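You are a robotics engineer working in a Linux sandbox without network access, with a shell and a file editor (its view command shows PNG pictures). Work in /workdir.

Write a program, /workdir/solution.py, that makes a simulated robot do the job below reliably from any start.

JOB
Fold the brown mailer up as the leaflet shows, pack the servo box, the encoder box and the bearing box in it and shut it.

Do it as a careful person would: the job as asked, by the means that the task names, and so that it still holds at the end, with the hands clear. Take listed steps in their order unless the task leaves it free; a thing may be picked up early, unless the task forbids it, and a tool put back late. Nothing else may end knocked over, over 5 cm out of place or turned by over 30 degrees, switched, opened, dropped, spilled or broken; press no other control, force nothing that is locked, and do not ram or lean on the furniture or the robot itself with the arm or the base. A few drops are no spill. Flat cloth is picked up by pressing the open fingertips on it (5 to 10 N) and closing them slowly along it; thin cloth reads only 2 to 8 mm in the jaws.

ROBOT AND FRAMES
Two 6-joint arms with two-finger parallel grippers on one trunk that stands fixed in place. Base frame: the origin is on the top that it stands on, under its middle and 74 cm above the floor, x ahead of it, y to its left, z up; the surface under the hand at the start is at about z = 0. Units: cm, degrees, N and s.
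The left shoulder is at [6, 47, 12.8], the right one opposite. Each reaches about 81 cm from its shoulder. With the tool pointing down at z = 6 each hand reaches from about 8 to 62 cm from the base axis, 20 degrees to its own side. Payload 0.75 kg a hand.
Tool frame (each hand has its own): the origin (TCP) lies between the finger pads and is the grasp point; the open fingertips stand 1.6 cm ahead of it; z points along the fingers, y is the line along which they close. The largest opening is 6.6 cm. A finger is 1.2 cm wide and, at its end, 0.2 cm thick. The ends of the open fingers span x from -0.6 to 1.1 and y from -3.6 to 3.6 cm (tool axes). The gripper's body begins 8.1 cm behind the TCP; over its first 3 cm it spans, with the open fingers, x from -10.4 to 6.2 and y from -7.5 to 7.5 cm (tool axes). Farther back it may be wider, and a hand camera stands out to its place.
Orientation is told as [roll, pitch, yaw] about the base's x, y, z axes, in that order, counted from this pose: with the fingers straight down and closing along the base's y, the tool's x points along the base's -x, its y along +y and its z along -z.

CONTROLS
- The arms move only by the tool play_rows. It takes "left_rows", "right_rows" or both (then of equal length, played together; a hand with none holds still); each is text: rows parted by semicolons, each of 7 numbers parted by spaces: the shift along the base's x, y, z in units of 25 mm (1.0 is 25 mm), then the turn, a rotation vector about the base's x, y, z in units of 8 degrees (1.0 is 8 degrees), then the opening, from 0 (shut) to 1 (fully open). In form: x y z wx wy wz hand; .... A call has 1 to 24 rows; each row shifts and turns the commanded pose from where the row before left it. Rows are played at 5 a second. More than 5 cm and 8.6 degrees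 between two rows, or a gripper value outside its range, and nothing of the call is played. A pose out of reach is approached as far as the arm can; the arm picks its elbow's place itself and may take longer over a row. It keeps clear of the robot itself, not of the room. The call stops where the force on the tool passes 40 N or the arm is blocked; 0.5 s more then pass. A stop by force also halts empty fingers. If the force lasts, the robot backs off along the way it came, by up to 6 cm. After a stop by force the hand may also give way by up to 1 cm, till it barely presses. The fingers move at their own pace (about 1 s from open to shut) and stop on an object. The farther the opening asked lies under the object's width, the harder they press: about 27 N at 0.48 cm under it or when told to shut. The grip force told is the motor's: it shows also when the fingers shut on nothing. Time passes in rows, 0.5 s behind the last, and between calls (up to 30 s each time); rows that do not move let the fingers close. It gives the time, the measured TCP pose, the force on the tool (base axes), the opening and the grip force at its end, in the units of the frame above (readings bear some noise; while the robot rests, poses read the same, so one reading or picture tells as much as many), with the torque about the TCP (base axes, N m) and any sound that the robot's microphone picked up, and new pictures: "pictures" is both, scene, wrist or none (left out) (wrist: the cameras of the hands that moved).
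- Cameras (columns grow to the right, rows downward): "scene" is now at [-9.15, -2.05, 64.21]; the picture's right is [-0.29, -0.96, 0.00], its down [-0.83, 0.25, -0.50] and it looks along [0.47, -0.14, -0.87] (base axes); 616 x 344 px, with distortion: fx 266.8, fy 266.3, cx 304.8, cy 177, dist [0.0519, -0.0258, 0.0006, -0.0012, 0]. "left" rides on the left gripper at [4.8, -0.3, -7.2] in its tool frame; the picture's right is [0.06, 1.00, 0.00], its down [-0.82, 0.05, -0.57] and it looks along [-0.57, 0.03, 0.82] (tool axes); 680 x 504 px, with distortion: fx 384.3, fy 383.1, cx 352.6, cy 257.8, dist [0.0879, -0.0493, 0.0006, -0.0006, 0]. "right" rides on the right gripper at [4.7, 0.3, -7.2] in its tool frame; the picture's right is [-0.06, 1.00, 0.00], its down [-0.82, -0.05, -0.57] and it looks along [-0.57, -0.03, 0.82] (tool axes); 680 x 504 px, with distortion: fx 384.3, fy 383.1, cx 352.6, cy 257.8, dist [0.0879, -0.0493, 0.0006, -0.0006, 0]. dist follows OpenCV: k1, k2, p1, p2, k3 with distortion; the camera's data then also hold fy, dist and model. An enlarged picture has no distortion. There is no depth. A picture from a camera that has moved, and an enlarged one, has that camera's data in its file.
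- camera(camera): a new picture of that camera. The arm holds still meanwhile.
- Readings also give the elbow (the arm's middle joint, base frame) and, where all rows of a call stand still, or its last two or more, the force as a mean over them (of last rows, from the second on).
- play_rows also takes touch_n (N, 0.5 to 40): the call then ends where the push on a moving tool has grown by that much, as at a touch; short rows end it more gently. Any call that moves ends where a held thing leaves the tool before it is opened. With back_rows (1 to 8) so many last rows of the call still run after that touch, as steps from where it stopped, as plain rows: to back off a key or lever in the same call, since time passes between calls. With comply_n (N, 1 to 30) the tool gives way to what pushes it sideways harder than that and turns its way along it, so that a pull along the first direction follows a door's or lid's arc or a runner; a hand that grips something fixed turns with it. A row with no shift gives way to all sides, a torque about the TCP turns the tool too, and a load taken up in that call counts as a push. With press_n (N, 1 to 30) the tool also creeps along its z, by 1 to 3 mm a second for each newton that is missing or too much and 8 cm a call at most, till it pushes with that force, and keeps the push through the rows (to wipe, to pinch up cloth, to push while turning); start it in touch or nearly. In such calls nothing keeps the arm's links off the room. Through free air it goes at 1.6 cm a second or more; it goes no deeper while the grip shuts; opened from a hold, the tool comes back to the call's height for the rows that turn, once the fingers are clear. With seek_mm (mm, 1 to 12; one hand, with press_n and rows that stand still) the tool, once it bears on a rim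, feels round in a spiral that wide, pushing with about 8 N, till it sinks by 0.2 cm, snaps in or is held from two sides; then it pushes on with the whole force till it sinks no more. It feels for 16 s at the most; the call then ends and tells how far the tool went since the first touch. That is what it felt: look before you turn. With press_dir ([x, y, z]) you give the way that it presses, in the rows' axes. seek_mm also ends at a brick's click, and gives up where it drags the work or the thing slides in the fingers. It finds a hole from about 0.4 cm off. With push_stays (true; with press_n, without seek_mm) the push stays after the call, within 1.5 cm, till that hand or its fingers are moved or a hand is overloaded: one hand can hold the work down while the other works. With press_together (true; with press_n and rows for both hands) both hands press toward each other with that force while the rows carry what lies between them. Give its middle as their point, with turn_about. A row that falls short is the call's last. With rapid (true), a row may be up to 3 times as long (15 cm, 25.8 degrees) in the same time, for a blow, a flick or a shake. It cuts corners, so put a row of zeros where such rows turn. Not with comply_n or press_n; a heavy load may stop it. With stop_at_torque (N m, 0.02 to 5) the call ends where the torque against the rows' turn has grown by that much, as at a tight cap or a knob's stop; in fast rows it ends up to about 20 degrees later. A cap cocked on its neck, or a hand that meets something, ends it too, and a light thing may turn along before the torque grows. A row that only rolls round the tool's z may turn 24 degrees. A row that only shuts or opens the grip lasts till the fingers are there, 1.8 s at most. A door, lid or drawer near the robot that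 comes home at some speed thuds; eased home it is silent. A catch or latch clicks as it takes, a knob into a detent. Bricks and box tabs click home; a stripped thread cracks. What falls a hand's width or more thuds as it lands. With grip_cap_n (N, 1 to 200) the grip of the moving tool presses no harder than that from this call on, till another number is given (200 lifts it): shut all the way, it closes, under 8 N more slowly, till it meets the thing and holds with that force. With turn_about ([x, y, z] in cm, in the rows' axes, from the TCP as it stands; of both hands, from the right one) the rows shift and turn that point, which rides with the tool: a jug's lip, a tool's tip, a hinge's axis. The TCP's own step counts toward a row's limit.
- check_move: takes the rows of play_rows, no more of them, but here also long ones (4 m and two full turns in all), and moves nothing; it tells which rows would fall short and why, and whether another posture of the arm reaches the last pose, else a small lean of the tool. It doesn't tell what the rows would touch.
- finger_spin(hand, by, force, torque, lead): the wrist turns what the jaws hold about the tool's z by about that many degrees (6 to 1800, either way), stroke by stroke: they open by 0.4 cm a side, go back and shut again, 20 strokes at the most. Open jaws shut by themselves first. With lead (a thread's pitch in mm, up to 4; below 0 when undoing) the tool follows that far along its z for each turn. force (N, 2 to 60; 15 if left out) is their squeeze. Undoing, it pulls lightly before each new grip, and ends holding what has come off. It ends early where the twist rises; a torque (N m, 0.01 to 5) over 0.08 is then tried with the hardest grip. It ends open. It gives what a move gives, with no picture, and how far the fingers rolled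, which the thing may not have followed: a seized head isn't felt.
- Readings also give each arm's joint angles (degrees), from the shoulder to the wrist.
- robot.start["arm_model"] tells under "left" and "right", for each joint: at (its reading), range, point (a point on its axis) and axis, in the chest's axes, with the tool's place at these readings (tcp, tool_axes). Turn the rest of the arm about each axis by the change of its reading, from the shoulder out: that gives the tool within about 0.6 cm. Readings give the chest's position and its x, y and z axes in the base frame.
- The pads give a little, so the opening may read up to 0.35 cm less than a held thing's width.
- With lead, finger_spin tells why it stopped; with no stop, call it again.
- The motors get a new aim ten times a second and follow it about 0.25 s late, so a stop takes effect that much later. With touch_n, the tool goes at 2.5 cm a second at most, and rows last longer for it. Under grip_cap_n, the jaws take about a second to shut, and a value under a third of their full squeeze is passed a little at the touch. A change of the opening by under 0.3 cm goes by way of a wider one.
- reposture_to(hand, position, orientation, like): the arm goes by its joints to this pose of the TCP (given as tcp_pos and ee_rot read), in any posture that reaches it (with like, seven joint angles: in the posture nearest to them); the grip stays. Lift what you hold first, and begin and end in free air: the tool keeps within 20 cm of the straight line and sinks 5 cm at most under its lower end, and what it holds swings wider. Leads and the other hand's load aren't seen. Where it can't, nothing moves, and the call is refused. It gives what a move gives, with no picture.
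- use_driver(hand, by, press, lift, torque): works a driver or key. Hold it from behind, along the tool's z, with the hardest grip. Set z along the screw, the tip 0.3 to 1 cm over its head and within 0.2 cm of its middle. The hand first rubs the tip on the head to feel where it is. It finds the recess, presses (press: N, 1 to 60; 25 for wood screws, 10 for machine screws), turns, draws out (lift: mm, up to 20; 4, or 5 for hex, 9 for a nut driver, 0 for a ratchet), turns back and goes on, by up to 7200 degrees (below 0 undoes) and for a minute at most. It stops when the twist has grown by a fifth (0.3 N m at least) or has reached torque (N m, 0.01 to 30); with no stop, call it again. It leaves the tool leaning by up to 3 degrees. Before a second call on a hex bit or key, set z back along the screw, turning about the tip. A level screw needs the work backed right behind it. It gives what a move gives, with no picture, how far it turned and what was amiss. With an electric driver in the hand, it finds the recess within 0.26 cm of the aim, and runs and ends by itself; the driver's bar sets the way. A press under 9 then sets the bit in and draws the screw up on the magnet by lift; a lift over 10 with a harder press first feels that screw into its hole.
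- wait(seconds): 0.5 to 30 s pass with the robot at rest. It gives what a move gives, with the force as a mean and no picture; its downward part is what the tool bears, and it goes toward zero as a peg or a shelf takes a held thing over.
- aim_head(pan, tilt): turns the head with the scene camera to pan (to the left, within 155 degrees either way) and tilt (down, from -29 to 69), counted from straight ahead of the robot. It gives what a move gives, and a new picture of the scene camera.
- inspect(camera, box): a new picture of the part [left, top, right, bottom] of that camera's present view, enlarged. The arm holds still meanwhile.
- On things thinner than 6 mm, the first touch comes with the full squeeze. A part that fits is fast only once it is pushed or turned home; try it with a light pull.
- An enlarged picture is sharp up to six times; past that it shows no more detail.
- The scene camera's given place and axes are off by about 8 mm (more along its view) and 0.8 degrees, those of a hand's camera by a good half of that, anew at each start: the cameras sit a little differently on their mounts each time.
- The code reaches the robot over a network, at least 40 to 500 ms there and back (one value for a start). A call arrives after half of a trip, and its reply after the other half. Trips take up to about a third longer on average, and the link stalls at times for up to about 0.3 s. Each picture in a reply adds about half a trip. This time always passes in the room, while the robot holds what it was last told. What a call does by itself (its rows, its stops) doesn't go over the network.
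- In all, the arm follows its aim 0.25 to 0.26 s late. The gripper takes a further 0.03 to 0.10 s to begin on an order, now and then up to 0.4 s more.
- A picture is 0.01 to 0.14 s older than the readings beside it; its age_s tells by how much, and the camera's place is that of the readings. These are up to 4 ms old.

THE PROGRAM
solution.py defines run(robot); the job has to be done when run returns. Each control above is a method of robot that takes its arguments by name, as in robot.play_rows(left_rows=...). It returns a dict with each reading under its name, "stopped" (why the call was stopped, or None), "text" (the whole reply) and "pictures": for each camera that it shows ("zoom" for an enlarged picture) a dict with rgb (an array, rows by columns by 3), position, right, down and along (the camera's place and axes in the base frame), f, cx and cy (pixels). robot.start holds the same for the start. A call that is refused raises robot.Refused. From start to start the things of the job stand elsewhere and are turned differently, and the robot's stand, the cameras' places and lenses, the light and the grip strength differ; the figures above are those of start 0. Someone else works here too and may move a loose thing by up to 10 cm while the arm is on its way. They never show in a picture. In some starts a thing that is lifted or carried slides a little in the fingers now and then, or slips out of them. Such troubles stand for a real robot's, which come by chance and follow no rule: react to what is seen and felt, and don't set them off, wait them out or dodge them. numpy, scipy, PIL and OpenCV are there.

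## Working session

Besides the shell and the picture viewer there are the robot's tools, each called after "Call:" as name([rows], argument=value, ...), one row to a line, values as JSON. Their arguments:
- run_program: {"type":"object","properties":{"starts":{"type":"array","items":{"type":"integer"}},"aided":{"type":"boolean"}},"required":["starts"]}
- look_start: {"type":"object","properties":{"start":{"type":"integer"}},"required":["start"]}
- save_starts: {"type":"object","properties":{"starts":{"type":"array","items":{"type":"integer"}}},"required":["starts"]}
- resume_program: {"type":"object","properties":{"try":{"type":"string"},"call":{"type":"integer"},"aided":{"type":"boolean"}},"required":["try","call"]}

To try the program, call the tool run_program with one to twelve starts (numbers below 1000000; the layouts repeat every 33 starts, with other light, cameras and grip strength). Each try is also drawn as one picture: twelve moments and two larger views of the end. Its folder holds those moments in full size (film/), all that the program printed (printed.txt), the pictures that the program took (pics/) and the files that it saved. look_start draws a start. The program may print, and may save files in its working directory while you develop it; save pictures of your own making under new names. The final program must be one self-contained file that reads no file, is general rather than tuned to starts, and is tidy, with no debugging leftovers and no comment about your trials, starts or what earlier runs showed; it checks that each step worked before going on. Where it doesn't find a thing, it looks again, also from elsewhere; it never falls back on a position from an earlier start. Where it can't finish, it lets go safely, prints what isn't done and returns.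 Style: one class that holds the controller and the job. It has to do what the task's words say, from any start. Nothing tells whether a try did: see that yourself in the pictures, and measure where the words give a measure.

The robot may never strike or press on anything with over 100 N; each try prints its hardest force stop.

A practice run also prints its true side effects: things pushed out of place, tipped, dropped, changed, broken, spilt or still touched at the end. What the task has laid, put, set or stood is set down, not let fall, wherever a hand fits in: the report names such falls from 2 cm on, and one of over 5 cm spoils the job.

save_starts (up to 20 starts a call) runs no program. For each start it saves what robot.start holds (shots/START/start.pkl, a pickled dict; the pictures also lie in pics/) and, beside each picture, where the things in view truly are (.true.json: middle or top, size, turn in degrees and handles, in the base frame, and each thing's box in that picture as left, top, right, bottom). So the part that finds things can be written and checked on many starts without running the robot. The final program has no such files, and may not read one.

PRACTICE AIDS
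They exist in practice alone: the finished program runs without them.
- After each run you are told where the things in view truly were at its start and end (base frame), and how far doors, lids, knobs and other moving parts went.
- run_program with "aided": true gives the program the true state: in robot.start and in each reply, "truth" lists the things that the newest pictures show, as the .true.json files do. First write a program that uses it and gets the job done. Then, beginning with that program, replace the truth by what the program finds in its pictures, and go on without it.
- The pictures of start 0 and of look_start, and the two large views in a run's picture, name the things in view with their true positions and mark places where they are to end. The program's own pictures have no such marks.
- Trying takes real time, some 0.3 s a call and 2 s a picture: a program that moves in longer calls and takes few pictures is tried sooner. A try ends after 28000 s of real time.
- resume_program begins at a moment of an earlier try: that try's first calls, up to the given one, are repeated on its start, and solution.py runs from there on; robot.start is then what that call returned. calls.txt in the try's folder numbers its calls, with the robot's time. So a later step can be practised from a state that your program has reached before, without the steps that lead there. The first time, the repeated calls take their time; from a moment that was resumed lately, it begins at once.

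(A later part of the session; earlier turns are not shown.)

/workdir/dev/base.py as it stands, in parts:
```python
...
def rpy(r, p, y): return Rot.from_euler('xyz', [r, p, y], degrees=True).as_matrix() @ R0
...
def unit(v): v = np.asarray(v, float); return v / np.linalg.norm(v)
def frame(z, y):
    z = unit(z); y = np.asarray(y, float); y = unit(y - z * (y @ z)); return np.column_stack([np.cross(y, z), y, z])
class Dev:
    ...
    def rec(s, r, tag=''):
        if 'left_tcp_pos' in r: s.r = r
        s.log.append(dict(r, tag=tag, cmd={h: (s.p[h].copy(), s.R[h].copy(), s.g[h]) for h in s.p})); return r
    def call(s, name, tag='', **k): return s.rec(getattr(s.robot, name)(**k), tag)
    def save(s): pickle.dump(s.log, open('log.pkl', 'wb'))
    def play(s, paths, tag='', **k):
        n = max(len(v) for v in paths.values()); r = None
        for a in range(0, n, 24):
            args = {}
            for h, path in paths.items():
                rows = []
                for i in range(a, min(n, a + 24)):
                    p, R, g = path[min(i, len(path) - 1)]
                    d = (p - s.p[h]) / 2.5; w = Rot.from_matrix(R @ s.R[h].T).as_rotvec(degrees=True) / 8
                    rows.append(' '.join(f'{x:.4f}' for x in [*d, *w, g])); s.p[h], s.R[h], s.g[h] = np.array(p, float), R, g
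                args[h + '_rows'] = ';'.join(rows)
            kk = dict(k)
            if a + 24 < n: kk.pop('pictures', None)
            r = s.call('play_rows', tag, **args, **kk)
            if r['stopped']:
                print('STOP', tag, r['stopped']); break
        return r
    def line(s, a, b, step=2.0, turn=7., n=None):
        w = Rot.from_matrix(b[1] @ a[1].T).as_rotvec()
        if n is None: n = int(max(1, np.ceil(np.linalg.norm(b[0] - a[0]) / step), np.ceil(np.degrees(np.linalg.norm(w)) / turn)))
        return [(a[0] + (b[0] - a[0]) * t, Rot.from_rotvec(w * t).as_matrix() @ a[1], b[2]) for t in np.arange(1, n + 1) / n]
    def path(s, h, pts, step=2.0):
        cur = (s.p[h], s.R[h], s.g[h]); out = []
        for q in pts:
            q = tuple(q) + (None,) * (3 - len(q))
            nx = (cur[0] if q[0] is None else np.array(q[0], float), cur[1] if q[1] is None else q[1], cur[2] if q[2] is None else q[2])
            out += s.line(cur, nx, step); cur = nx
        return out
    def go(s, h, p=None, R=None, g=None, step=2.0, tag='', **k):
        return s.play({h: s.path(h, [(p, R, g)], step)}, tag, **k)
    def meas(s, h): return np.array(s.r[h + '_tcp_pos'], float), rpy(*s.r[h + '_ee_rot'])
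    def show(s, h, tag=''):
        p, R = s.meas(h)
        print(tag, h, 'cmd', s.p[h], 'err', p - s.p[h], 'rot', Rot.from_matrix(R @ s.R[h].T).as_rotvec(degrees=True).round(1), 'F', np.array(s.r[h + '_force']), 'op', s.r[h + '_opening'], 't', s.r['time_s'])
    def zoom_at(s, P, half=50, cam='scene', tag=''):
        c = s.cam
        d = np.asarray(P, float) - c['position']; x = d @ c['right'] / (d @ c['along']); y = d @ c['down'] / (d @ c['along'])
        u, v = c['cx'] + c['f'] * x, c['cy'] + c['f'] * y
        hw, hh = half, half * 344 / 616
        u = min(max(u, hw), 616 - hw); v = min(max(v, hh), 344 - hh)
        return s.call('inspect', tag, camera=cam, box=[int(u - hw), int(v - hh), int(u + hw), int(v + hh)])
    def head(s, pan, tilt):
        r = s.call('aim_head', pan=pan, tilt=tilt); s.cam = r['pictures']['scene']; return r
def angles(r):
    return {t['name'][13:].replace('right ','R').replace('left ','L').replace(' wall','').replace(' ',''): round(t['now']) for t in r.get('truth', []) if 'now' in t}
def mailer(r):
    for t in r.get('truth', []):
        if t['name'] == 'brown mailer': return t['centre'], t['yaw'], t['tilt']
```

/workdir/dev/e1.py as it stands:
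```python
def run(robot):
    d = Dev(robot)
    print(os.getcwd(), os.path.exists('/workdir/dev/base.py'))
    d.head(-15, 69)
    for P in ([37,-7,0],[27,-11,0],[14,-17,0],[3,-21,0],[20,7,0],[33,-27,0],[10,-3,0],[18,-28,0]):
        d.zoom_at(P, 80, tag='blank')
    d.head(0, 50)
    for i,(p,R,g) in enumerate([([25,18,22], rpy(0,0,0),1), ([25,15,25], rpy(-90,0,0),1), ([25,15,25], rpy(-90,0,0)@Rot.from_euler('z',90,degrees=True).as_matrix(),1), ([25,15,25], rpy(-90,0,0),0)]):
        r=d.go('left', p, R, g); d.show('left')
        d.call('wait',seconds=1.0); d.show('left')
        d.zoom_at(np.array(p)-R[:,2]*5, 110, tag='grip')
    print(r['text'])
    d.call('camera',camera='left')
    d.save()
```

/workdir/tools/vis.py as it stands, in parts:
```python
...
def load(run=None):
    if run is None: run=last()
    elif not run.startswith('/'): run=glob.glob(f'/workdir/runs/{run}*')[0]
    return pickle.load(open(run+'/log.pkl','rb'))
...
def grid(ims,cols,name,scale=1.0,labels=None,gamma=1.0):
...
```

Call:
run_program(starts=[1], aided=true)

```text
start 1: the program ran to its end; ended at 36 s after 35 calls; force stops 2, the hardest at 46 N; side effects: none; picture: runs/007_start1/film.png
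truly, at the start (base frame, cm): brown mailer middle [19.6, -4.1, 0.2], turned 90.0 degrees; servo box middle [28.1, -50.8, 0.9], turned 49.0 degrees; brown mailer inside top [19.2, -4.2, 0.3], turned 90.0 degrees; encoder box middle [31.8, 18.3, 0.8], turned 112.0 degrees; bearing box middle [1.8, 20.1, 0.8], turned 39.0 degrees; brown mailer right front ear middle [29.6, 9.4, 0.2], turned to -0.0 degrees (shut 90.0, open 0.0); brown mailer right outer wall middle [19.4, 10.4, 0.2], turned to -0.0 degrees (shut 90.0, open 0.0); brown mailer front wall middle [29.8, -4.1, 0.2], turned to 0.0 degrees (shut 90.0, open 0.0); brown mailer right wall top middle [19.4, 14.3, 0.2], turned to 0.0 degrees (shut 90.0, open 0.0); brown mailer left front ear middle [29.8, -17.6, 0.2], turned to -0.0 degrees (shut 90.0, open 0.0); brown mailer right inner wall middle [19.4, 18.3, 0.2], turned to 0.0 degrees (shut 90.0, open 0.0); brown mailer left inner wall middle [19.7, -26.6, 0.2], turned to 0.0 degrees (shut 90.0, open 0.0); brown mailer left wall top middle [19.7, -22.6, 0.2], turned to 0.0 degrees (shut 90.0, open 0.0); brown mailer left outer wall middle [19.7, -18.6, 0.2], turned to 0.0 degrees (shut 90.0, open 0.0); brown mailer right back ear middle [9.3, 9.3, 0.2], turned to 0.0 degrees (shut 90.0, open 0.0); brown mailer back wall middle [9.2, -4.2, 0.2], turned to -0.0 degrees (shut 90.0, open 0.0)
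truly, at the end (base frame, cm): brown mailer middle [19.4, -5.8, 0.2], turned 90.0 degrees; servo box middle [28.1, -50.8, 0.9], turned 49.0 degrees; brown mailer inside top [19.0, -5.8, 0.3], turned 90.0 degrees; encoder box middle [31.8, 18.3, 0.8], turned 112.0 degrees; bearing box middle [1.8, 20.1, 0.8], turned 39.0 degrees; brown mailer right inner wall middle [19.3, 16.6, 0.2], turned to -0.0 degrees (shut 90.0, open 0.0); brown mailer right wall top middle [19.3, 12.6, 0.2], turned to 0.0 degrees (shut 90.0, open 0.0); brown mailer right outer wall middle [19.4, 8.7, 0.2], turned to 0.1 degrees (shut 90.0, open 0.0); brown mailer back wall middle [9.1, -5.9, 0.2], turned to -0.0 degrees (shut 90.0, open 0.0); brown mailer front wall middle [29.7, -5.8, 0.2], turned to 0.1 degrees (shut 90.0, open 0.0); brown mailer right back ear middle [9.2, 7.6, 0.2], turned to 0.0 degrees (shut 90.0, open 0.0); brown mailer right front ear middle [29.5, 7.7, 0.2], turned to 0.0 degrees (shut 90.0, open 0.0); brown mailer left outer wall middle [19.5, -20.3, 0.2], turned to 0.0 degrees (shut 90.0, open 0.0); brown mailer left back ear middle [9.3, -19.4, 0.2], turned to 0.0 degrees (shut 90.0, open 0.0); brown mailer left front ear middle [29.6, -19.3, 0.2], turned to 0.0 degrees (shut 90.0, open 0.0); brown mailer lid middle [-1.0, -5.9, 0.2], turned to 0.0 degrees (shut 90.0, open 0.0)
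truly, parts that move: brown mailer right front ear turns from 90 (shut) to 0 (open) degrees: -0 at the start, -0 to -0 on the way, 0 at the end; brown mailer right outer wall turns from 90 (shut) to 0 (open) degrees: -0 at the start, -0 to 0.1 on the way, 0.1 at the end; brown mailer front wall turns from 90 (shut) to 0 (open) degrees: 0 at the start, 0 to 0.1 on the way, 0.1 at the end; brown mailer right wall top turns from 90 (shut) to 0 (open) degrees: 0 at the start, 0 to 0 on the way, 0 at the end; brown mailer left front ear turns from 90 (shut) to 0 (open) degrees: -0 at the start, -0 to -0 on the way, 0 at the end; brown mailer right inner wall turns from 90 (shut) to 0 (open) degrees: 0 at the start, 0 to 0 on the way, -0 at the end; brown mailer left inner wall turns from 90 (shut) to 0 (open) degrees: 0 at the start, 0 to 0 on the way, 0 at the end; brown mailer left wall top turns from 90 (shut) to 0 (open) degrees: 0 at the start, 0 to 0 on the way, 0 at the end
.01 t 11.3
 right cmd [19.5 -2.   1. ] err [0.02 0.26 1.29] rot [ 1.1 -1.2 -0.5] F [ 0.4  0.3 17. ] op 0.01 t 12.1
[-50.   0.   0.]
2 left cmd [19.5  23.04  5.63] err [-0.05  0.16  1.24] rot [-1.2 -0.6  0.2] F [ 1.1 -1.4  8.4] op 6.6 t 17.4
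1 left cmd [19.5  23.04  4.63] err [0.1  0.1  1.25] rot [-1.2 -0.6  0.5] F [3.9 0.3 7.2] op 6.6 t 18.3
0.5 left cmd [19.5  23.04  4.13] err [0.07 0.14 1.18] rot [-1.1 -0.7  0.3] F [ 1.1 -1.9  7.6] op 6.6 t 19.1
0 left cmd [19.5  23.04  3.63] err [0.17 0.12 1.16] rot [-1.1 -0.7  0.6] F [2.2 0.1 7.3] op 6.6 t 19.9
-0.5 left cmd [19.5  23.04  3.13] err [0.16 0.17 1.14] rot [-1.  -0.7  0.7] F [ 3.4 -1.1  7. ] op 6.6 t 20.6
-1 left cmd [19.5  23.04  2.63] err [0.18 0.15 1.11] rot [-1.  -0.8  0.6] F [ 1.7  0.9 10.3] op 6.59 t 21.4
    touch {} ([19.6, -3.8, 0.2], 91.0, 0)
23 left cmd [19.5  22.04  3.13] err [-0.41  0.48  0.71] rot [-0.7 -0.   0.3] F [-7.2  8.1  2.5] op 6.6 t 22.9
    y23 {} ([19.6, -3.8, 0.2], 91.0, 0)
22 left cmd [19.5  21.04  3.13] err [-0.43  0.41  0.72] rot [-0.7  0.2  0.6] F [-7.9  9.4  4.9] op 6.6 t 24.6
    y22 {} ([19.6, -3.8, 0.2], 91.0, 0)
STOP  stopped in row 4 (left hand): the force on the tool passed its limit at 46 N (the readings are from after the stop); the commanded pose is now the measured one
21 left cmd [19.5  20.04  3.13] err [-0.34  1.19  0.64] rot [-0.5  0.3  1. ] F [-1.9  1.8  3. ] op 6.58 t 26.1
    y21 {} ([19.6, -3.9, 0.2], 91.0, 0)
STOP  stopped in row 4 (left hand): the force on the tool passed its limit at 42 N (the readings are from after the stop); the commanded pose is now the measured one
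20 left cmd [19.5  19.04  3.13] err [-0.29  2.    0.61] rot [-0.4  0.2  1.7] F [ 1.8 -0.7  1.1] op 6.56 t 27.8
    y20 {} ([19.6, -4.1, 0.2], 90.0, 0)
19 left cmd [19.5  18.04  3.13] err [-0.31  2.53  0.65] rot [-0.2 -0.   2.1] F [-6.6 19.8  9.6] op 6.6 t 29.3
    y19 {} ([19.6, -4.6, 0.2], 90.0, 0)
18 left cmd [19.5  17.04  3.13] err [-0.5   2.36  0.69] rot [-0.4 -0.   1.5] F [-5.8 10.5  4.4] op 6.6 t 30.8
    y18 {} ([19.4, -5.8, 0.2], 90.0, 0)
0.5 left cmd [19.5  17.04  4.13] err [-0.7   2.36 -0.1 ] rot [0.6 1.2 1.7] F [  1.    2.4 -12. ] op 6.6 t 32.3
    z0.5 {} ([19.4, -5.8, 0.2], 90.0, 0)
1.5 left cmd [19.5  17.04  5.13] err [-0.68  2.4  -0.11] rot [0.6 1.2 1.5] F [ -1.3   1.3 -11.4] op 6.6 t 33.9
    z1.5 {} ([19.4, -5.8, 0.2], 90.0, 0)
3 left cmd [19.5  17.04  6.63] err [-0.65  2.37 -0.11] rot [0.6 1.2 1.4] F [ -0.3  -0.2 -10.9] op 6.6 t 35.5
    z3 {} ([19.4, -5.8, 0.2], 90.0, 0)
```

```bash
cd /workdir; head -8 runs/007_start1/printed.txt; cat > /tmp/a.py <<'EOF'
import sys; sys.path.insert(0,'/workdir/tools')
from vis import *
L=load()
S=[l for l in L if 'zoom' in l.get('pictures',{})]
S=[S[i] for i in (0,3,6)]
grid([l['pictures']['zoom']['rgb'] for l in S]+[L[-1]['pictures']['left']['rgb'][:346]],2,'b',gamma=0.6,labels=[l['tag'] for l in S]+[''])
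EOF
python3 /tmp/a.py
```

```text
 right cmd [19.5 -2.   4. ] err [-0.09 -0.12  0.43] rot [-0.2 -0.9 -0.6] F [0.1 2.2 6.2] op 0.01 t 8.0
 right cmd [19.5 -2.   3. ] err [-0.1  -0.14  0.48] rot [-0.2 -0.9 -0.6] F [1.2 2.  5.7] op 0.01 t 9.0
 right cmd [19.5 -2.   2.5] err [-0.1  -0.07  0.54] rot [-0.2 -0.9 -0.5] F [0.1 1.7 5.3] op 0.01 t 9.8
 right cmd [19.5 -2.   2. ] err [-0.08 -0.04  0.49] rot [-0.2 -0.9 -0.5] F [0.1 1.9 6.2] op 0.01 t 10.6
 right cmd [19.5 -2.   1.5] err [-0.06  0.1   0.82] rot [ 0.3 -1.1 -0.5] F [2.  6.  7.7] op 0.01 t 11.3
 right cmd [19.5 -2.   1. ] err [0.02 0.26 1.29] rot [ 1.1 -1.2 -0.5] F [ 0.4  0.3 17. ] op 0.01 t 12.1
[-50.   0.   0.]
2 left cmd [19.5  23.04  5.63] err [-0.05  0.16  1.24] rot [-1.2 -0.6  0.2] F [ 1.1 -1.4  8.4] op 6.6 t 17.4
```

View /workdir/view/b.png

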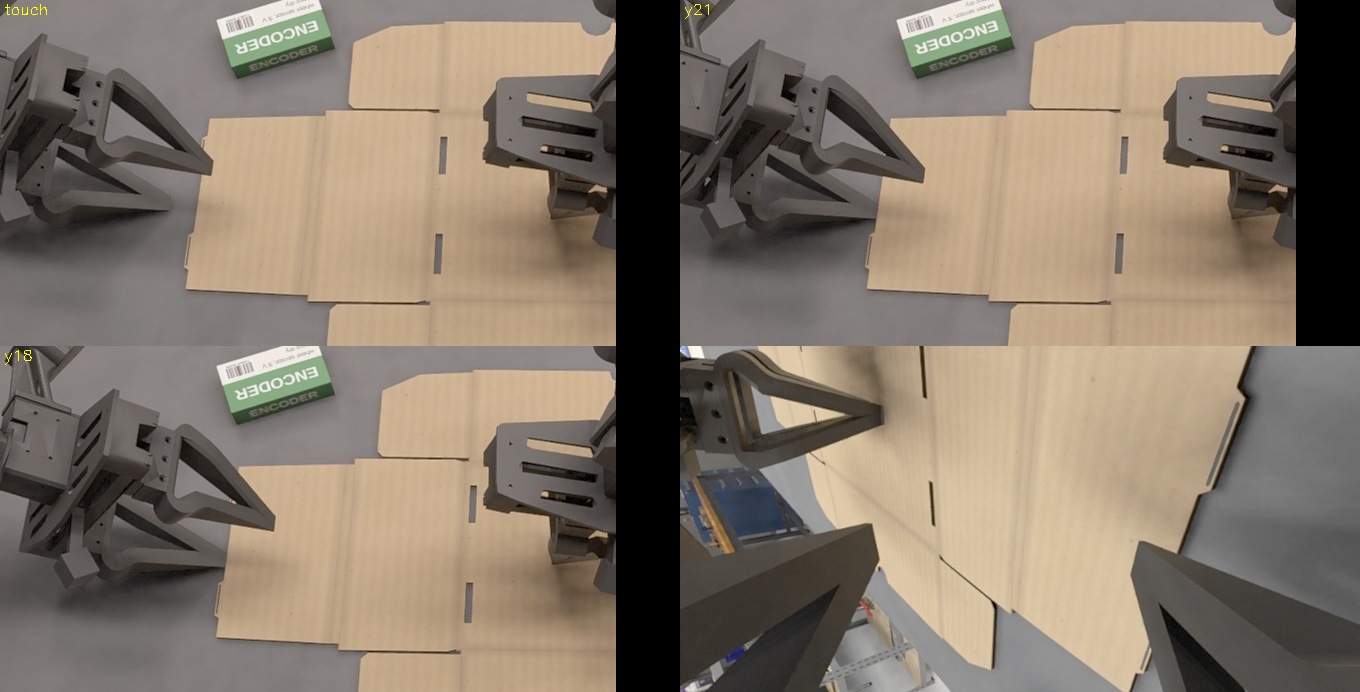

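```bash
cd /workdir; python3 - <<'EOF'
s=open('dev/base.py').read()
s=s.replace("""                print('STOP', tag, r['stopped']); break""","""                print('STOP', tag, r['stopped'][:110])
                for h in paths: s.sync(h)
                break""")
s=s.replace("""    def meas(s, h):""","""    def sync(s, h): s.p[h], s.R[h] = s.meas(h)
    def still(s, h, n, **k): return s.play({h: [(s.p[h].copy(), s.R[h], s.g[h])] * n}, **k)
    def meas(s, h):""")
open('dev/base.py','w').write(s)
EOF
cat > dev/e2.py <<'EOF'
def run(robot):
    d = Dev(robot)
    d.head(0, 69)
    def look(tag, P=(19.5,14,3), half=70):
        r=d.zoom_at(P, half, tag=tag)
        print('   ',tag, {k:v for k,v in angles(r).items() if v}, mailer(r))
    d.go('right',[19.5,-2,8],rpy(20,0,0),0)
    d.go('right',[19.5,-2,2.2])
    r=d.still('right',8,press_n=15,press_dir=[0,0,-1],push_stays=True); d.show('right'); print(r['text'].split('head pan')[1], r['stopped'])
    a=np.radians(60)
    R=frame([0,-np.cos(a),-np.sin(a)],[0,np.sin(a),-np.cos(a)])
    off=R@np.array([0,3.4,1.6])
    d.go('left',np.array([19.5,24,6])-off,R,1)
    d.go('left',np.array([19.5,24,0.5])-off)
    r=d.still('left',10,press_n=3,press_dir=[0,0,-1]); d.show('left'); print(d.meas('left')[0]+off, r['text'].split('head pan')[1], r['stopped'])
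    r=d.go('left',d.p['left']+[0,-0.1,0]); d.show('left'); print(d.meas('left')[0]+off)
    r=d.still('left',14,press_n=5,press_dir=[0,-1,0]); d.show('left'); print(d.meas('left')[0]+off, r['text'].split('head pan')[1], r['stopped'])
    look('touch')
    r=d.go('left',d.p['left']+[0,0,2.5],step=0.2,press_n=5,press_dir=[0,-1,0]); d.show('left'); print(d.meas('left')[0]+off, r['text'].split('head pan')[1], r['stopped'])
    look('lift')
    d.show('right')
    d.save()
EOF
cat dev/base.py dev/e2.py > solution.py
```

```text
(no output)
```

Call:
run_program(starts=[1], aided=true)

```text
start 1: the program ran to its end; ended at 24 s after 12 calls; force stops 0; side effects: spares is still touched; picture: runs/008_start1/film.png
truly, at the start (base frame, cm): brown mailer middle [19.6, -4.1, 0.2], turned 90.0 degrees; servo box middle [28.1, -50.8, 0.9], turned 49.0 degrees; brown mailer inside top [19.2, -4.2, 0.3], turned 90.0 degrees; encoder box middle [31.8, 18.3, 0.8], turned 112.0 degrees; bearing box middle [1.8, 20.1, 0.8], turned 39.0 degrees; brown mailer right front ear middle [29.6, 9.4, 0.2], turned to -0.0 degrees (shut 90.0, open 0.0); brown mailer right outer wall middle [19.4, 10.4, 0.2], turned to -0.0 degrees (shut 90.0, open 0.0); brown mailer front wall middle [29.8, -4.1, 0.2], turned to 0.0 degrees (shut 90.0, open 0.0); brown mailer right wall top middle [19.4, 14.3, 0.2], turned to 0.0 degrees (shut 90.0, open 0.0); brown mailer left front ear middle [29.8, -17.6, 0.2], turned to -0.0 degrees (shut 90.0, open 0.0); brown mailer right inner wall middle [19.4, 18.3, 0.2], turned to 0.0 degrees (shut 90.0, open 0.0); brown mailer left inner wall middle [19.7, -26.6, 0.2], turned to 0.0 degrees (shut 90.0, open 0.0); brown mailer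 left wall top middle [19.7, -22.6, 0.2], turned to 0.0 degrees (shut 90.0, open 0.0); brown mailer left outer wall middle [19.7, -18.6, 0.2], turned to 0.0 degrees (shut 90.0, open 0.0); brown mailer right back ear middle [9.3, 9.3, 0.2], turned to 0.0 degrees (shut 90.0, open 0.0); brown mailer back wall middle [9.2, -4.2, 0.2], turned to -0.0 degrees (shut 90.0, open 0.0)
truly, at the end (base frame, cm): brown mailer middle [19.7, -3.6, 0.2], turned 91.0 degrees; servo box middle [28.1, -50.8, 0.9], turned 49.0 degrees; brown mailer inside top [19.3, -3.6, 0.3], turned 91.0 degrees; encoder box middle [31.8, 18.3, 0.8], turned 112.0 degrees; bearing box middle [1.8, 20.1, 0.8], turned 39.0 degrees; brown mailer right inner wall middle [19.5, 18.8, 0.2], turned to -0.0 degrees (shut 90.0, open 0.0); brown mailer right wall top middle [19.5, 14.9, 0.2], turned to -0.0 degrees (shut 90.0, open 0.0); brown mailer right outer wall middle [19.5, 10.9, 0.2], turned to 0.0 degrees (shut 90.0, open 0.0); brown mailer back wall middle [9.3, -3.7, 0.2], turned to 0.0 degrees (shut 90.0, open 0.0); brown mailer front wall middle [29.9, -3.5, 0.2], turned to 0.0 degrees (shut 90.0, open 0.0); brown mailer right back ear middle [9.4, 9.8, 0.2], turned to 0.0 degrees (shut 90.0, open 0.0); brown mailer right front ear middle [29.7, 10.0, 0.2], turned to 0.0 degrees (shut 90.0, open 0.0); brown mailer left outer wall middle [19.8, -18.1, 0.2], turned to 0.0 degrees (shut 90.0, open 0.0); brown mailer left back ear middle [9.6, -17.2, 0.2], turned to 0.0 degrees (shut 90.0, open 0.0); brown mailer lid middle [-0.8, -3.8, 0.2], turned to -0.0 degrees (shut 90.0, open 0.0); brown mailer left wall top middle [19.8, -22.1, 0.2], turned to -0.0 degrees (shut 90.0, open 0.0)
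truly, parts that move: brown mailer right front ear turns from 90 (shut) to 0 (open) degrees: -0 at the start, -0 to -0 on the way, 0 at the end; brown mailer right outer wall turns from 90 (shut) to 0 (open) degrees: -0 at the start, -0 to -0 on the way, 0 at the end; brown mailer front wall turns from 90 (shut) to 0 (open) degrees: 0 at the start, 0 to 0 on the way, 0 at the end; brown mailer right wall top turns from 90 (shut) to 0 (open) degrees: 0 at the start, 0 to 0 on the way, -0 at the end; brown mailer left front ear turns from 90 (shut) to 0 (open) degrees: -0 at the start, -0 to -0 on the way, -0 at the end; brown mailer right inner wall turns from 90 (shut) to 0 (open) degrees: 0 at the start, 0 to 0 on the way, -0 at the end; brown mailer left inner wall turns from 90 (shut) to 0 (open) degrees: 0 at the start, 0 to 0 on the way, 0 at the end; brown mailer left wall top turns from 90 (shut) to 0 (open) degrees: 0 at the start, 0 to 0 on the way, -0 at the end
 right cmd [19.5 -2.   2.2] err [0.05 0.34 0.09] rot [ 1.7 -1.3 -0.5] F [ 0.1 -4.  19.4] op 0.01 t 9.2
, tilt: [0.0, 68.8] None
 left cmd [19.5  21.86  3.59] err [-0.14  0.11  0.58] rot [-1.2 -0.8  0.2] F [ 1.2 -1.   8. ] op 6.6 t 15.9
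[19.36 24.11  1.08] , tilt: [0.0, 68.8] None
 left cmd [19.5  21.76  3.59] err [-0.14  0.23  0.53] rot [-1.1 -0.8  0.3] F [2.  2.8 6.4] op 6.6 t 16.7
[19.36 24.13  1.03]
 left cmd [19.5  21.76  3.59] err [-0.51 -1.81  0.05] rot [-0.5 -0.2  0.3] F [-5.9 11.3  1.2] op 6.6 t 20.1
[18.99 22.09  0.55] , tilt: [0.0, 68.8] None
    touch {} ([19.7, -3.6, 0.2], 91.0, 0)
 left cmd [19.5  21.76  6.09] err [-0.36 -4.23 -0.38] rot [ 0.1 -0.1  0.6] F [-3.7  6.2 -5. ] op 6.6 t 23.4
[19.14 19.67  2.62] , tilt: [0.0, 68.8] None
    lift {} ([19.7, -3.6, 0.2], 91.0, 0)
 right cmd [19.5 -2.   2.2] err [0.05 0.36 0.08] rot [ 1.8 -1.3 -0.5] F [ 1.2 -1.3 21. ] op 0.01 t 23.4
```

```bash
cd /workdir; cat > dev/e2.py <<'EOF'
def run(robot):
    d = Dev(robot)
    d.head(0, 69)
    def look(tag, P=(19.5,14,3), half=70):
        r=d.zoom_at(P, half, tag=tag)
        print('   ',tag, {k:v for k,v in angles(r).items() if v}, mailer(r))
    d.go('right',[19.5,-2,8],rpy(5,0,0),0)
    d.go('right',[19.5,-2,2.8])
    d.go('right',[19.5,-2,1.2],step=0.3); d.show('right')
    a=np.radians(60)
    R=frame([0,-np.cos(a),-np.sin(a)],[0,np.sin(a),-np.cos(a)])
    off=R@np.array([0,3.4,1.6])
    def tip(tag):
        p,Rm=d.meas('left'); print(tag,'cmd',d.p['left']+off,'tip',p+Rm@np.array([0,3.4,1.6]),'F',d.r['left_force'])
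    d.go('left',np.array([19.5,24,6])-off,R,1)
    d.go('left',np.array([19.5,24,0.5])-off)
    for z in (0,-0.4,-0.8,-1.2,-1.6):
        d.go('left',np.array([19.5,24,z])-off,step=0.2); tip('down')
    d.go('left',np.array([19.5,24,-0.6])-off,step=0.2); tip('ease')
    for y in (23,22.2,21.7,21.3):
        d.go('left',np.array([19.5,y,-0.6])-off,step=0.2); tip('in')
    look('touch')
    for z in (0,0.5,1,1.5,2.5,3.5):
        d.go('left',np.array([19.5,21.3-max(0,z)**2*0.08,z])-off,step=0.2); tip('up'); look(f'z{z}')
    d.save()
EOF
cat dev/base.py dev/e2.py > solution.py
```

```text
(no output)
```

Call:
run_program(starts=[1], aided=true)

```text
start 1: the program ran to its end; ended at 37 s after 29 calls; force stops 7, the hardest at 65 N; side effects: none; picture: runs/009_start1/film.png
truly, at the start (base frame, cm): brown mailer middle [19.6, -4.1, 0.2], turned 90.0 degrees; servo box middle [28.1, -50.8, 0.9], turned 49.0 degrees; brown mailer inside top [19.2, -4.2, 0.3], turned 90.0 degrees; encoder box middle [31.8, 18.3, 0.8], turned 112.0 degrees; bearing box middle [1.8, 20.1, 0.8], turned 39.0 degrees; brown mailer right front ear middle [29.6, 9.4, 0.2], turned to -0.0 degrees (shut 90.0, open 0.0); brown mailer right outer wall middle [19.4, 10.4, 0.2], turned to -0.0 degrees (shut 90.0, open 0.0); brown mailer front wall middle [29.8, -4.1, 0.2], turned to 0.0 degrees (shut 90.0, open 0.0); brown mailer right wall top middle [19.4, 14.3, 0.2], turned to 0.0 degrees (shut 90.0, open 0.0); brown mailer left front ear middle [29.8, -17.6, 0.2], turned to -0.0 degrees (shut 90.0, open 0.0); brown mailer right inner wall middle [19.4, 18.3, 0.2], turned to 0.0 degrees (shut 90.0, open 0.0); brown mailer left inner wall middle [19.7, -26.6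, 0.2], turned to 0.0 degrees (shut 90.0, open 0.0); brown mailer left wall top middle [19.7, -22.6, 0.2], turned to 0.0 degrees (shut 90.0, open 0.0); brown mailer left outer wall middle [19.7, -18.6, 0.2], turned to 0.0 degrees (shut 90.0, open 0.0); brown mailer right back ear middle [9.3, 9.3, 0.2], turned to 0.0 degrees (shut 90.0, open 0.0); brown mailer back wall middle [9.2, -4.2, 0.2], turned to -0.0 degrees (shut 90.0, open 0.0)
truly, at the end (base frame, cm): brown mailer middle [19.6, -4.5, 0.2], turned 90.0 degrees; servo box middle [28.1, -50.8, 0.9], turned 49.0 degrees; brown mailer inside top [19.2, -4.5, 0.3], turned 90.0 degrees; encoder box middle [31.8, 18.3, 0.8], turned 112.0 degrees; bearing box middle [1.8, 20.1, 0.8], turned 39.0 degrees; brown mailer right inner wall middle [19.5, 17.9, 0.2], turned to -0.0 degrees (shut 90.0, open 0.0); brown mailer right wall top middle [19.5, 14.0, 0.2], turned to 0.0 degrees (shut 90.0, open 0.0); brown mailer right outer wall middle [19.6, 10.0, 0.2], turned to 0.0 degrees (shut 90.0, open 0.0); brown mailer back wall middle [9.3, -4.6, 0.2], turned to -0.0 degrees (shut 90.0, open 0.0); brown mailer front wall middle [29.9, -4.5, 0.2], turned to 0.0 degrees (shut 90.0, open 0.0); brown mailer right back ear middle [9.4, 9.0, 0.2], turned to 0.0 degrees (shut 90.0, open 0.0); brown mailer right front ear middle [29.7, 9.0, 0.2], turned to 0.0 degrees (shut 90.0, open 0.0); brown mailer left outer wall middle [19.6, -19.0, 0.2], turned to 0.0 degrees (shut 90.0, open 0.0); brown mailer left back ear middle [9.5, -18.1, 0.2], turned to 0.0 degrees (shut 90.0, open 0.0); brown mailer left front ear middle [29.8, -18.0, 0.2], turned to -0.0 degrees (shut 90.0, open 0.0); brown mailer lid middle [-0.9, -4.6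, 0.2], turned to 0.0 degrees (shut 90.0, open 0.0)
truly, parts that move: brown mailer right front ear turns from 90 (shut) to 0 (open) degrees: -0 at the start, -0 to -0 on the way, 0 at the end; brown mailer right outer wall turns from 90 (shut) to 0 (open) degrees: -0 at the start, -0 to -0 on the way, 0 at the end; brown mailer front wall turns from 90 (shut) to 0 (open) degrees: 0 at the start, 0 to 0 on the way, 0 at the end; brown mailer right wall top turns from 90 (shut) to 0 (open) degrees: 0 at the start, 0 to 0 on the way, 0 at the end; brown mailer left front ear turns from 90 (shut) to 0 (open) degrees: -0 at the start, -0 to -0 on the way, -0 at the end; brown mailer right inner wall turns from 90 (shut) to 0 (open) degrees: 0 at the start, 0 to 0 on the way, -0 at the end; brown mailer left inner wall turns from 90 (shut) to 0 (open) degrees: 0 at the start, 0 to 0 on the way, 0 at the end; brown mailer left wall top turns from 90 (shut) to 0 (open) degrees: 0 at the start, 0 to 0 on the way, 0 at the end
 right cmd [19.5 -2.   1.2] err [-0.09  0.03  1.11] rot [ 0.5 -0.8 -0.2] F [ 0.1  4.3 17.2] op 0.01 t 8.8
down cmd [19.5 24.   0. ] tip [19.56 24.03  1.07] F [1.2, -1.1, 8.0]
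down cmd [19.5 24.  -0.4] tip [19.53 24.06  0.66] F [2.9, -0.7, 6.9]
down cmd [19.5 24.  -0.8] tip [19.56 23.95  0.28] F [2.3, -0.6, 6.5]
down cmd [19.5 24.  -1.2] tip [19.54 23.99  0.17] F [-3.0, 14.2, 28.9]
STOP  stopped in row 3 (left hand): the force on the tool passed its limit at 59 N (the readings are from after the 
down cmd [19.5  24.11  0.25] tip [19.54 24.01  0.19] F [-1.8, 6.0, 6.4]
STOP  stopped in row 5 (left hand): the force on the tool passed its limit at 65 N (the readings are from after the 
ease cmd [19.51 24.13  0.27] tip [19.55 24.    0.19] F [-0.4, 5.1, 5.2]
STOP  stopped in row 6 (left hand): the force on the tool passed its limit at 41 N (the readings are from after the 
in cmd [19.49 23.82  0.28] tip [19.54 23.67  0.18] F [-0.2, -0.1, 1.0]
STOP  stopped in row 6 (left hand): the force on the tool passed its limit at 40 N (the readings are from after the 
in cmd [19.49 23.6   0.33] tip [19.54 23.43  0.22] F [-1.4, -0.1, 1.8]
STOP  stopped in row 6 (left hand): the force on the tool passed its limit at 40 N (the readings are from after the 
in cmd [19.47 23.3   0.33] tip [19.53 23.11  0.21] F [-0.8, -0.4, 1.2]
STOP  stopped in row 6 (left hand): the force on the tool passed its limit at 40 N (the readings are from after the 
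in cmd [19.45 23.09  0.34] tip [19.53 22.89  0.21] F [-2.7, -1.0, 0.2]
    touch {} ([19.6, -4.0, 0.2], 91.0, 0)
STOP  stopped in row 6 (left hand): the force on the tool passed its limit at 40 N (the readings are from after the 
up cmd [19.45 22.86  0.35] tip [19.53 22.65  0.22] F [-0.3, -1.9, 1.3]
    z0 {} ([19.6, -4.0, 0.2], 91.0, 0)
up cmd [19.5  21.28  0.5 ] tip [19.58 21.62  0.24] F [-6.9, 18.8, 5.5]
    z0.5 {} ([19.6, -4.3, 0.2], 90.0, 0)
up cmd [19.5  21.22  1.  ] tip [19.43 21.46  0.32] F [-2.6, 4.4, -6.2]
    z1 {} ([19.6, -4.5, 0.2], 90.0, 0)
up cmd [19.5  21.12  1.5 ] tip [19.4  21.42  0.56] F [0.1, -0.3, -10.6]
    z1.5 {} ([19.6, -4.5, 0.2], 90.0, 0)
up cmd [19.5 20.8  2.5] tip [19.4  21.13  1.61] F [0.3, 0.0, -10.7]
    z2.5 {} ([19.6, -4.5, 0.2], 90.0, 0)
up cmd [19.5  20.32  3.5 ] tip [19.39 20.63  2.52] F [0.4, 0.8, -11.0]
    z3.5 {} ([19.6, -4.5, 0.2], 90.0, 0)
```

```bash
cd /workdir; cat > dev/e3.py <<'EOF'
def run(robot):
    d = Dev(robot)
    rng=np.random.default_rng(1)
    d.rec(robot.start,'start')
    d.head(0,69)
    d.call('camera',camera='scene',tag='scene')
    for h,sg in (('left',1),('right',-1)):
        o='right' if h=='left' else 'left'
        d.go(o,[25,-sg*35,25],rpy(0,0,0),step=4)
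        for k in range(16):
            p=np.array([rng.uniform(10,32),sg*rng.uniform(0,16),rng.uniform(7,14)])
            R=Rot.from_euler('xy',[-sg*rng.uniform(0,55),rng.uniform(-35,35)],degrees=True).as_matrix()@rpy(0,0,rng.uniform(-100,100)+(180 if k>=10 else 0)*sg*-1*0)
            d.go(h,p,R,g=[1,0,0.5][k%3],step=3,tag='big')
            d.call('camera',camera=h,tag='pic')
            for j in range(5):
                s=rng.choice([0.3,1,2.5])
                v=unit(rng.normal(size=3))*s; v[2]=abs(v[2]) if d.p[h][2]<8 else v[2]
                w=rng.normal(size=3)*s*rng.choice([0,2])
                d.go(h,d.p[h]+v,Rot.from_rotvec(w,degrees=True).as_matrix()@d.R[h],step=1,tag='small')
    d.save()
EOF
cat dev/base.py dev/e3.py > solution.py
```

```text
(no output)
```

Call:
run_program(starts=[1,17], aided=true)

```text
start 1: the program ran to its end; ended at 236 s after 228 calls; force stops 0; side effects: none; picture: runs/010_start1/film.png
truly, at the start (base frame, cm): brown mailer middle [19.6, -4.1, 0.2], turned 90.0 degrees; servo box middle [28.1, -50.8, 0.9], turned 49.0 degrees; brown mailer inside top [19.2, -4.2, 0.3], turned 90.0 degrees; encoder box middle [31.8, 18.3, 0.8], turned 112.0 degrees; bearing box middle [1.8, 20.1, 0.8], turned 39.0 degrees; brown mailer right front ear middle [29.6, 9.4, 0.2], turned to -0.0 degrees (shut 90.0, open 0.0); brown mailer right outer wall middle [19.4, 10.4, 0.2], turned to -0.0 degrees (shut 90.0, open 0.0); brown mailer front wall middle [29.8, -4.1, 0.2], turned to 0.0 degrees (shut 90.0, open 0.0); brown mailer right wall top middle [19.4, 14.3, 0.2], turned to 0.0 degrees (shut 90.0, open 0.0); brown mailer left front ear middle [29.8, -17.6, 0.2], turned to -0.0 degrees (shut 90.0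, open 0.0); brown mailer right inner wall middle [19.4, 18.3, 0.2], turned to 0.0 degrees (shut 90.0, open 0.0); brown mailer left inner wall middle [19.7, -26.6, 0.2], turned to 0.0 degrees (shut 90.0, open 0.0); brown mailer left wall top middle [19.7, -22.6, 0.2], turned to 0.0 degrees (shut 90.0, open 0.0); brown mailer left outer wall middle [19.7, -18.6, 0.2], turned to 0.0 degrees (shut 90.0, open 0.0); brown mailer right back ear middle [9.3, 9.3, 0.2], turned to 0.0 degrees (shut 90.0, open 0.0); brown mailer back wall middle [9.2, -4.2, 0.2], turned to -0.0 degrees (shut 90.0, open 0.0)
truly, at the end (base frame, cm): brown mailer middle [19.6, -4.1, 0.2], turned 90.0 degrees; servo box middle [28.1, -50.8, 0.9], turned 49.0 degrees; brown mailer inside top [19.2, -4.2, 0.3], turned 90.0 degrees; encoder box middle [31.8, 18.3, 0.8], turned 112.0 degrees; bearing box middle [1.8, 20.1, 0.8], turned 39.0 degrees; brown mailer back wall middle [9.2, -4.2, 0.2], turned to -0.0 degrees (shut 90.0, open 0.0); brown mailer right outer wall middle [19.4, 10.4, 0.2], turned to -0.0 degrees (shut 90.0, open 0.0); brown mailer front wall middle [29.8, -4.1, 0.2], turned to 0.0 degrees (shut 90.0, open 0.0); brown mailer right back ear middle [9.3, 9.3, 0.2], turned to 0.0 degrees (shut 90.0, open 0.0); brown mailer right wall top middle [19.4, 14.3, 0.2], turned to 0.0 degrees (shut 90.0, open 0.0); brown mailer right front ear middle [29.6, 9.4, 0.2], turned to -0.0 degrees (shut 90.0, open 0.0); brown mailer left outer wall middle [19.7, -18.6, 0.2], turned to 0.0 degrees (shut 90.0, open 0.0); brown mailer left back ear middle [9.5, -17.7, 0.2], turned to 0.0 degrees (shut 90.0, open 0.0); brown mailer lid middle [-0.9, -4.3, 0.2], turned to -0.0 degrees (shut 90.0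, open 0.0); brown mailer left front ear middle [29.8, -17.6, 0.2], turned to -0.0 degrees (shut 90.0, open 0.0); brown mailer right inner wall middle [19.4, 18.3, 0.2], turned to 0.0 degrees (shut 90.0, open 0.0)
truly, parts that move: brown mailer right front ear turns from 90 (shut) to 0 (open) degrees: -0 at the start, -0 to -0 on the way, -0 at the end; brown mailer right outer wall turns from 90 (shut) to 0 (open) degrees: -0 at the start, -0 to -0 on the way, -0 at the end; brown mailer front wall turns from 90 (shut) to 0 (open) degrees: 0 at the start, 0 to 0 on the way, 0 at the end; brown mailer right wall top turns from 90 (shut) to 0 (open) degrees: 0 at the start, 0 to 0 on the way, 0 at the end; brown mailer left front ear turns from 90 (shut) to 0 (open) degrees: -0 at the start, -0 to -0 on the way, -0 at the end; brown mailer right inner wall turns from 90 (shut) to 0 (open) degrees: 0 at the start, 0 to 0 on the way, 0 at the end; brown mailer left inner wall turns from 90 (shut) to 0 (open) degrees: 0 at the start, 0 to 0 on the way, 0 at the end; brown mailer left wall top turns from 90 (shut) to 0 (open) degrees: 0 at the start, 0 to 0 on the way, 0 at the end

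start 17: the program ran to its end; ended at 309 s after 228 calls; force stops 0; side effects: none; picture: runs/010_start17/film.png
truly, at the start (base frame, cm): brown mailer middle [23.9, -3.4, 0.2], turned 91.0 degrees; servo box middle [27.7, -38.9, 0.9], turned 1.0 degrees; brown mailer inside top [23.5, -3.5, 0.3], turned 91.0 degrees; encoder box middle [18.7, 30.0, 0.8], turned 54.0 degrees; bearing box middle [6.1, 19.1, 0.8], turned -124.0 degrees; brown mailer right front ear middle [33.8, 10.3, 0.2], turned to -0.0 degrees (shut 90.0, open 0.0); brown mailer front wall middle [34.2, -3.2, 0.2], turned to 0.0 degrees (shut 90.0, open 0.0); brown mailer right outer wall middle [23.6, 11.0, 0.2], turned to -0.0 degrees (shut 90.0, open 0.0); brown mailer right wall top middle [23.5, 15.0, 0.2], turned to 0.0 degrees (shut 90.0, open 0.0); brown mailer left outer wall middle [24.3, -17.9, 0.2], turned to 0.0 degrees (shut 90.0, open 0.0); brown mailer left front ear middle [34.4, -16.7, 0.2], turned to -0.0 degrees (shut 90.0, open 0.0); brown mailer right inner wall middle [23.4, 19.0, 0.2], turned to 0.0 degrees (shut 90.0, open 0.0); brown mailer left wall top middle [24.3, -21.9, 0.2], turned to 0.0 degrees (shut 90.0, open 0.0); brown mailer back wall middle [13.6, -3.7, 0.2], turned to -0.0 degrees (shut 90.0, open 0.0); brown mailer left back ear middle [14.1, -17.2, 0.2], turned to 0.0 degrees (shut 90.0, open 0.0); brown mailer left inner wall middle [24.4, -25.9, 0.2], turned to 0.0 degrees (shut 90.0, open 0.0)
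truly, at the end (base frame, cm): brown mailer middle [23.9, -3.4, 0.2], turned 91.0 degrees; servo box middle [27.7, -38.9, 0.9], turned 1.0 degrees; encoder box middle [18.7, 30.0, 0.8], turned 54.0 degrees; bearing box middle [6.1, 19.1, 0.8], turned -124.0 degrees; brown mailer back wall middle [13.6, -3.7, 0.2], turned to -0.0 degrees (shut 90.0, open 0.0); brown mailer right back ear middle [13.5, 9.8, 0.2], turned to 0.0 degrees (shut 90.0, open 0.0); brown mailer lid middle [3.5, -3.9, 0.2], turned to -0.0 degrees (shut 90.0, open 0.0); brown mailer right outer wall middle [23.6, 11.0, 0.2], turned to -0.0 degrees (shut 90.0, open 0.0); brown mailer left back ear middle [14.1, -17.2, 0.2], turned to 0.0 degrees (shut 90.0, open 0.0); brown mailer front wall middle [34.2, -3.2, 0.2], turned to 0.0 degrees (shut 90.0, open 0.0); brown mailer right lid wing middle [3.1, 8.5, 0.2], turned to 0.0 degrees (shut 90.0, open 0.0); brown mailer left outer wall middle [24.3, -17.9, 0.2], turned to 0.0 degrees (shut 90.0, open 0.0); brown mailer right wall top middle [23.5, 15.0, 0.2], turned to 0.0 degrees (shut 90.0, open 0.0); brown mailer left lid wing middle [3.7, -16.4, 0.2], turned to 0.0 degrees (shut 90.0, open 0.0); brown mailer right front ear middle [33.8, 10.3, 0.2], turned to -0.0 degrees (shut 90.0, open 0.0); brown mailer left wall top middle [24.3, -21.9, 0.2], turned to 0.0 degrees (shut 90.0, open 0.0)
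truly, parts that move: brown mailer right front ear turns from 90 (shut) to 0 (open) degrees: -0 at the start, -0 to -0 on the way, -0 at the end; brown mailer front wall turns from 90 (shut) to 0 (open) degrees: 0 at the start, 0 to 0 on the way, 0 at the end; brown mailer right outer wall turns from 90 (shut) to 0 (open) degrees: -0 at the start, -0 to -0 on the way, -0 at the end; brown mailer right wall top turns from 90 (shut) to 0 (open) degrees: 0 at the start, 0 to 0 on the way, 0 at the end; brown mailer left outer wall turns from 90 (shut) to 0 (open) degrees: 0 at the start, 0 to 0 on the way, 0 at the end; brown mailer left front ear turns from 90 (shut) to 0 (open) degrees: -0 at the start, -0 to -0 on the way, -0 at the end; brown mailer right inner wall turns from 90 (shut) to 0 (open) degrees: 0 at the start, 0 to 0 on the way, 0 at the end; brown mailer left wall top turns from 90 (shut) to 0 (open) degrees: 0 at the start, 0 to 0 on the way, 0 at the end
```

```bash
cd /workdir; cat > dev/kin.py <<'EOF'
import numpy as np
from scipy.spatial.transform import Rotation as Rot
class Kin:
    """Six-joint chain in the base frame (cm, degrees)."""
    def __init__(s, model, chest):
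        idx = [0, 1, 3, 4, 5, 6]
        s.at = np.array(model['at'])[idx]; s.rng = np.array(model['range'])[idx]
        s.pt = np.array(model['point'])[idx] + chest; ax = np.array(model['axis'])[idx]
        s.ax = ax / np.linalg.norm(ax, axis=1)[:, None]
        s.tcp = np.array(model['tcp']) + chest
        u, _, vt = np.linalg.svd(np.array(model['tool_axes']).T); s.R = u @ vt
        s.Kx = [np.array([[0,-a[2],a[1]],[a[2],0,-a[0]],[-a[1],a[0],0]]) for a in s.ax]
    def fk(s, q, jac=False):
        R = np.eye(3); t = np.zeros(3); A = []; P = []
        for i in range(6):
            A.append(R @ s.ax[i]); P.append(R @ s.pt[i] + t)
            a = np.radians(q[i] - s.at[i]); K = s.Kx[i]; Ri = np.eye(3) + np.sin(a) * K + (1 - np.cos(a)) * K @ K
            t = t + R @ (s.pt[i] - Ri @ s.pt[i]); R = R @ Ri
        p = R @ s.tcp + t
        if not jac: return p, R @ s.R
        A = np.array(A); P = np.array(P)
        return p, R @ s.R, np.vstack([np.cross(A, p - P).T, A.T]), P
    def ik(s, p, R, q):
        q = np.array(q, float)
        for _ in range(30):
            pp, RR, J, _ = s.fk(q, True)
            e = np.r_[p - pp, 20 * Rot.from_matrix(R @ RR.T).as_rotvec()]
            if np.linalg.norm(e) < 1e-3: break
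            J[3:] *= 20
            dq = np.degrees(J.T @ np.linalg.solve(J @ J.T + 0.01 * np.eye(6), e)); q += dq / max(1, np.abs(dq).max() / 20)
        return q, np.linalg.norm(e)
def q6(r, h): return np.array(r[h + '_joint angles'])[[0, 1, 3, 4, 5, 6]]
EOF
cat > /tmp/a.py <<'EOF'
import sys; sys.path.insert(0,'/workdir/tools')
from vis import *
from kin import *
plots=[]
for run in ('010_start1','010_start17'):
  L=pickle.load(open(f'/workdir/runs/{run}/log.pkl','rb'))
  for h,sl in (('left',slice(3,116)),('right',slice(117,None))):
    K=Kin(L[0]['arm_model'][h],np.array([0,0,12.8]))
    D=[];T=[];E=[];G=[];Q=[]
    for l in L[sl]:
        if l['tag'] not in('big','small'): continue
        q=q6(l,h); pm=np.array(l[h+'_tcp_pos']);Rm=rpy(*l[h+'_ee_rot'])
        p,R,J,P=K.fk(q,True); E.append(np.r_[p-pm,Rot.from_matrix(R@Rm.T).as_rotvec(degrees=True)])
        qm,_=K.ik(pm,Rm,q)
        qc,e=K.ik(l['cmd'][h][0],l['cmd'][h][1],q)
        if e>0.01: continue
        J[:3]/=100
        D.append(qc-qm);T.append(-J.T@np.r_[l[h+'_force'],l[h+'_torque']]);Q.append(q)
    D=np.array(D);T=np.array(T);E=np.array(E)
    print(run,h,len(D),'fk err',E.mean(0),E.std(0))
    ok=np.abs(D).max(1)<4
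    print(' ok',ok.sum(),'kp Nm/deg',[round(np.polyfit(D[ok,i],T[ok,i],1)[0],3) for i in range(6)],'off',[round(np.polyfit(D[ok,i],T[ok,i],1)[1],2) for i in range(6)])
    print(' p10',np.percentile(D[ok],10,axis=0),'p90',np.percentile(D[ok],90,axis=0))
    row=[]
    for i in range(6):
        im=np.full((200,220,3),255,np.uint8); cv2.line(im,(110,0),(110,200),(200,200,200));cv2.line(im,(0,100),(220,100),(200,200,200))
        sc=[6,10,6,1.5,1.5,0.6][i]
        for x,y in zip(D[:,i],T[:,i]): cv2.circle(im,(int(110+np.clip(x,-3,3)*50),int(100-np.clip(y/sc,-2,2)*100)),2,(255,0,0),-1)
        plots.append(im)
grid(plots,6,'a')
EOF
python3 /tmp/a.py
```

```text
010_start1 left 96 fk err [-0.01 -0.01 -0.   -0.    0.01 -0.01] [0.02 0.02 0.03 0.05 0.04 0.05]
 ok 26 kp Nm/deg [np.float64(0.175), np.float64(0.26), np.float64(4.762), np.float64(0.0), np.float64(-0.72), np.float64(-0.008)] off [np.float64(-0.03), np.float64(-1.03), np.float64(0.57), np.float64(0.09), np.float64(-0.88), np.float64(-0.01)]
 p10 [-0.58  0.03 -0.89 -3.49 -1.8  -3.  ] p90 [0.26 2.36 0.83 2.62 0.13 3.44]
010_start1 right 96 fk err [ 0.    0.   -0.    0.    0.   -0.01] [0.03 0.02 0.03 0.05 0.04 0.05]
 ok 83 kp Nm/deg [np.float64(0.106), np.float64(0.693), np.float64(3.869), np.float64(0.001), np.float64(-0.192), np.float64(-0.004)] off [np.float64(0.13), np.float64(-0.67), np.float64(1.31), np.float64(0.05), np.float64(0.12), np.float64(-0.0)]
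 p10 [-0.61 -1.29 -1.13 -1.25 -0.92 -2.53] p90 [0.61 1.1  0.4  2.53 1.37 0.99]
010_start17 left 96 fk err [-0.01 -0.    0.01 -0.    0.   -0.01] [0.02 0.02 0.03 0.05 0.04 0.05]
 ok 26 kp Nm/deg [np.float64(0.805), np.float64(0.41), np.float64(3.782), np.float64(0.006), np.float64(-0.651), np.float64(-0.008)] off [np.float64(0.05), np.float64(-0.98), np.float64(0.37), np.float64(0.11), np.float64(-0.86), np.float64(-0.01)]
 p10 [-0.6   0.55 -0.95 -2.87 -1.81 -3.6 ] p90 [0.14 2.2  0.58 2.83 0.35 2.27]
010_start17 right 96 fk err [-0.01  0.   -0.   -0.01 -0.01  0.01] [0.03 0.02 0.03 0.05 0.04 0.05]
 ok 91 kp Nm/deg [np.float64(0.113), np.float64(0.863), np.float64(4.062), np.float64(-0.006), np.float64(-0.062), np.float64(-0.003)] off [np.float64(0.17), np.float64(-1.02), np.float64(2.31), np.float64(0.09), np.float64(0.1), np.float64(0.0)]
 p10 [-0.56 -0.96 -1.4  -1.79 -1.29 -2.1 ] p90 [ 0.78  1.69 -0.03  1.66  1.63  1.55]
```

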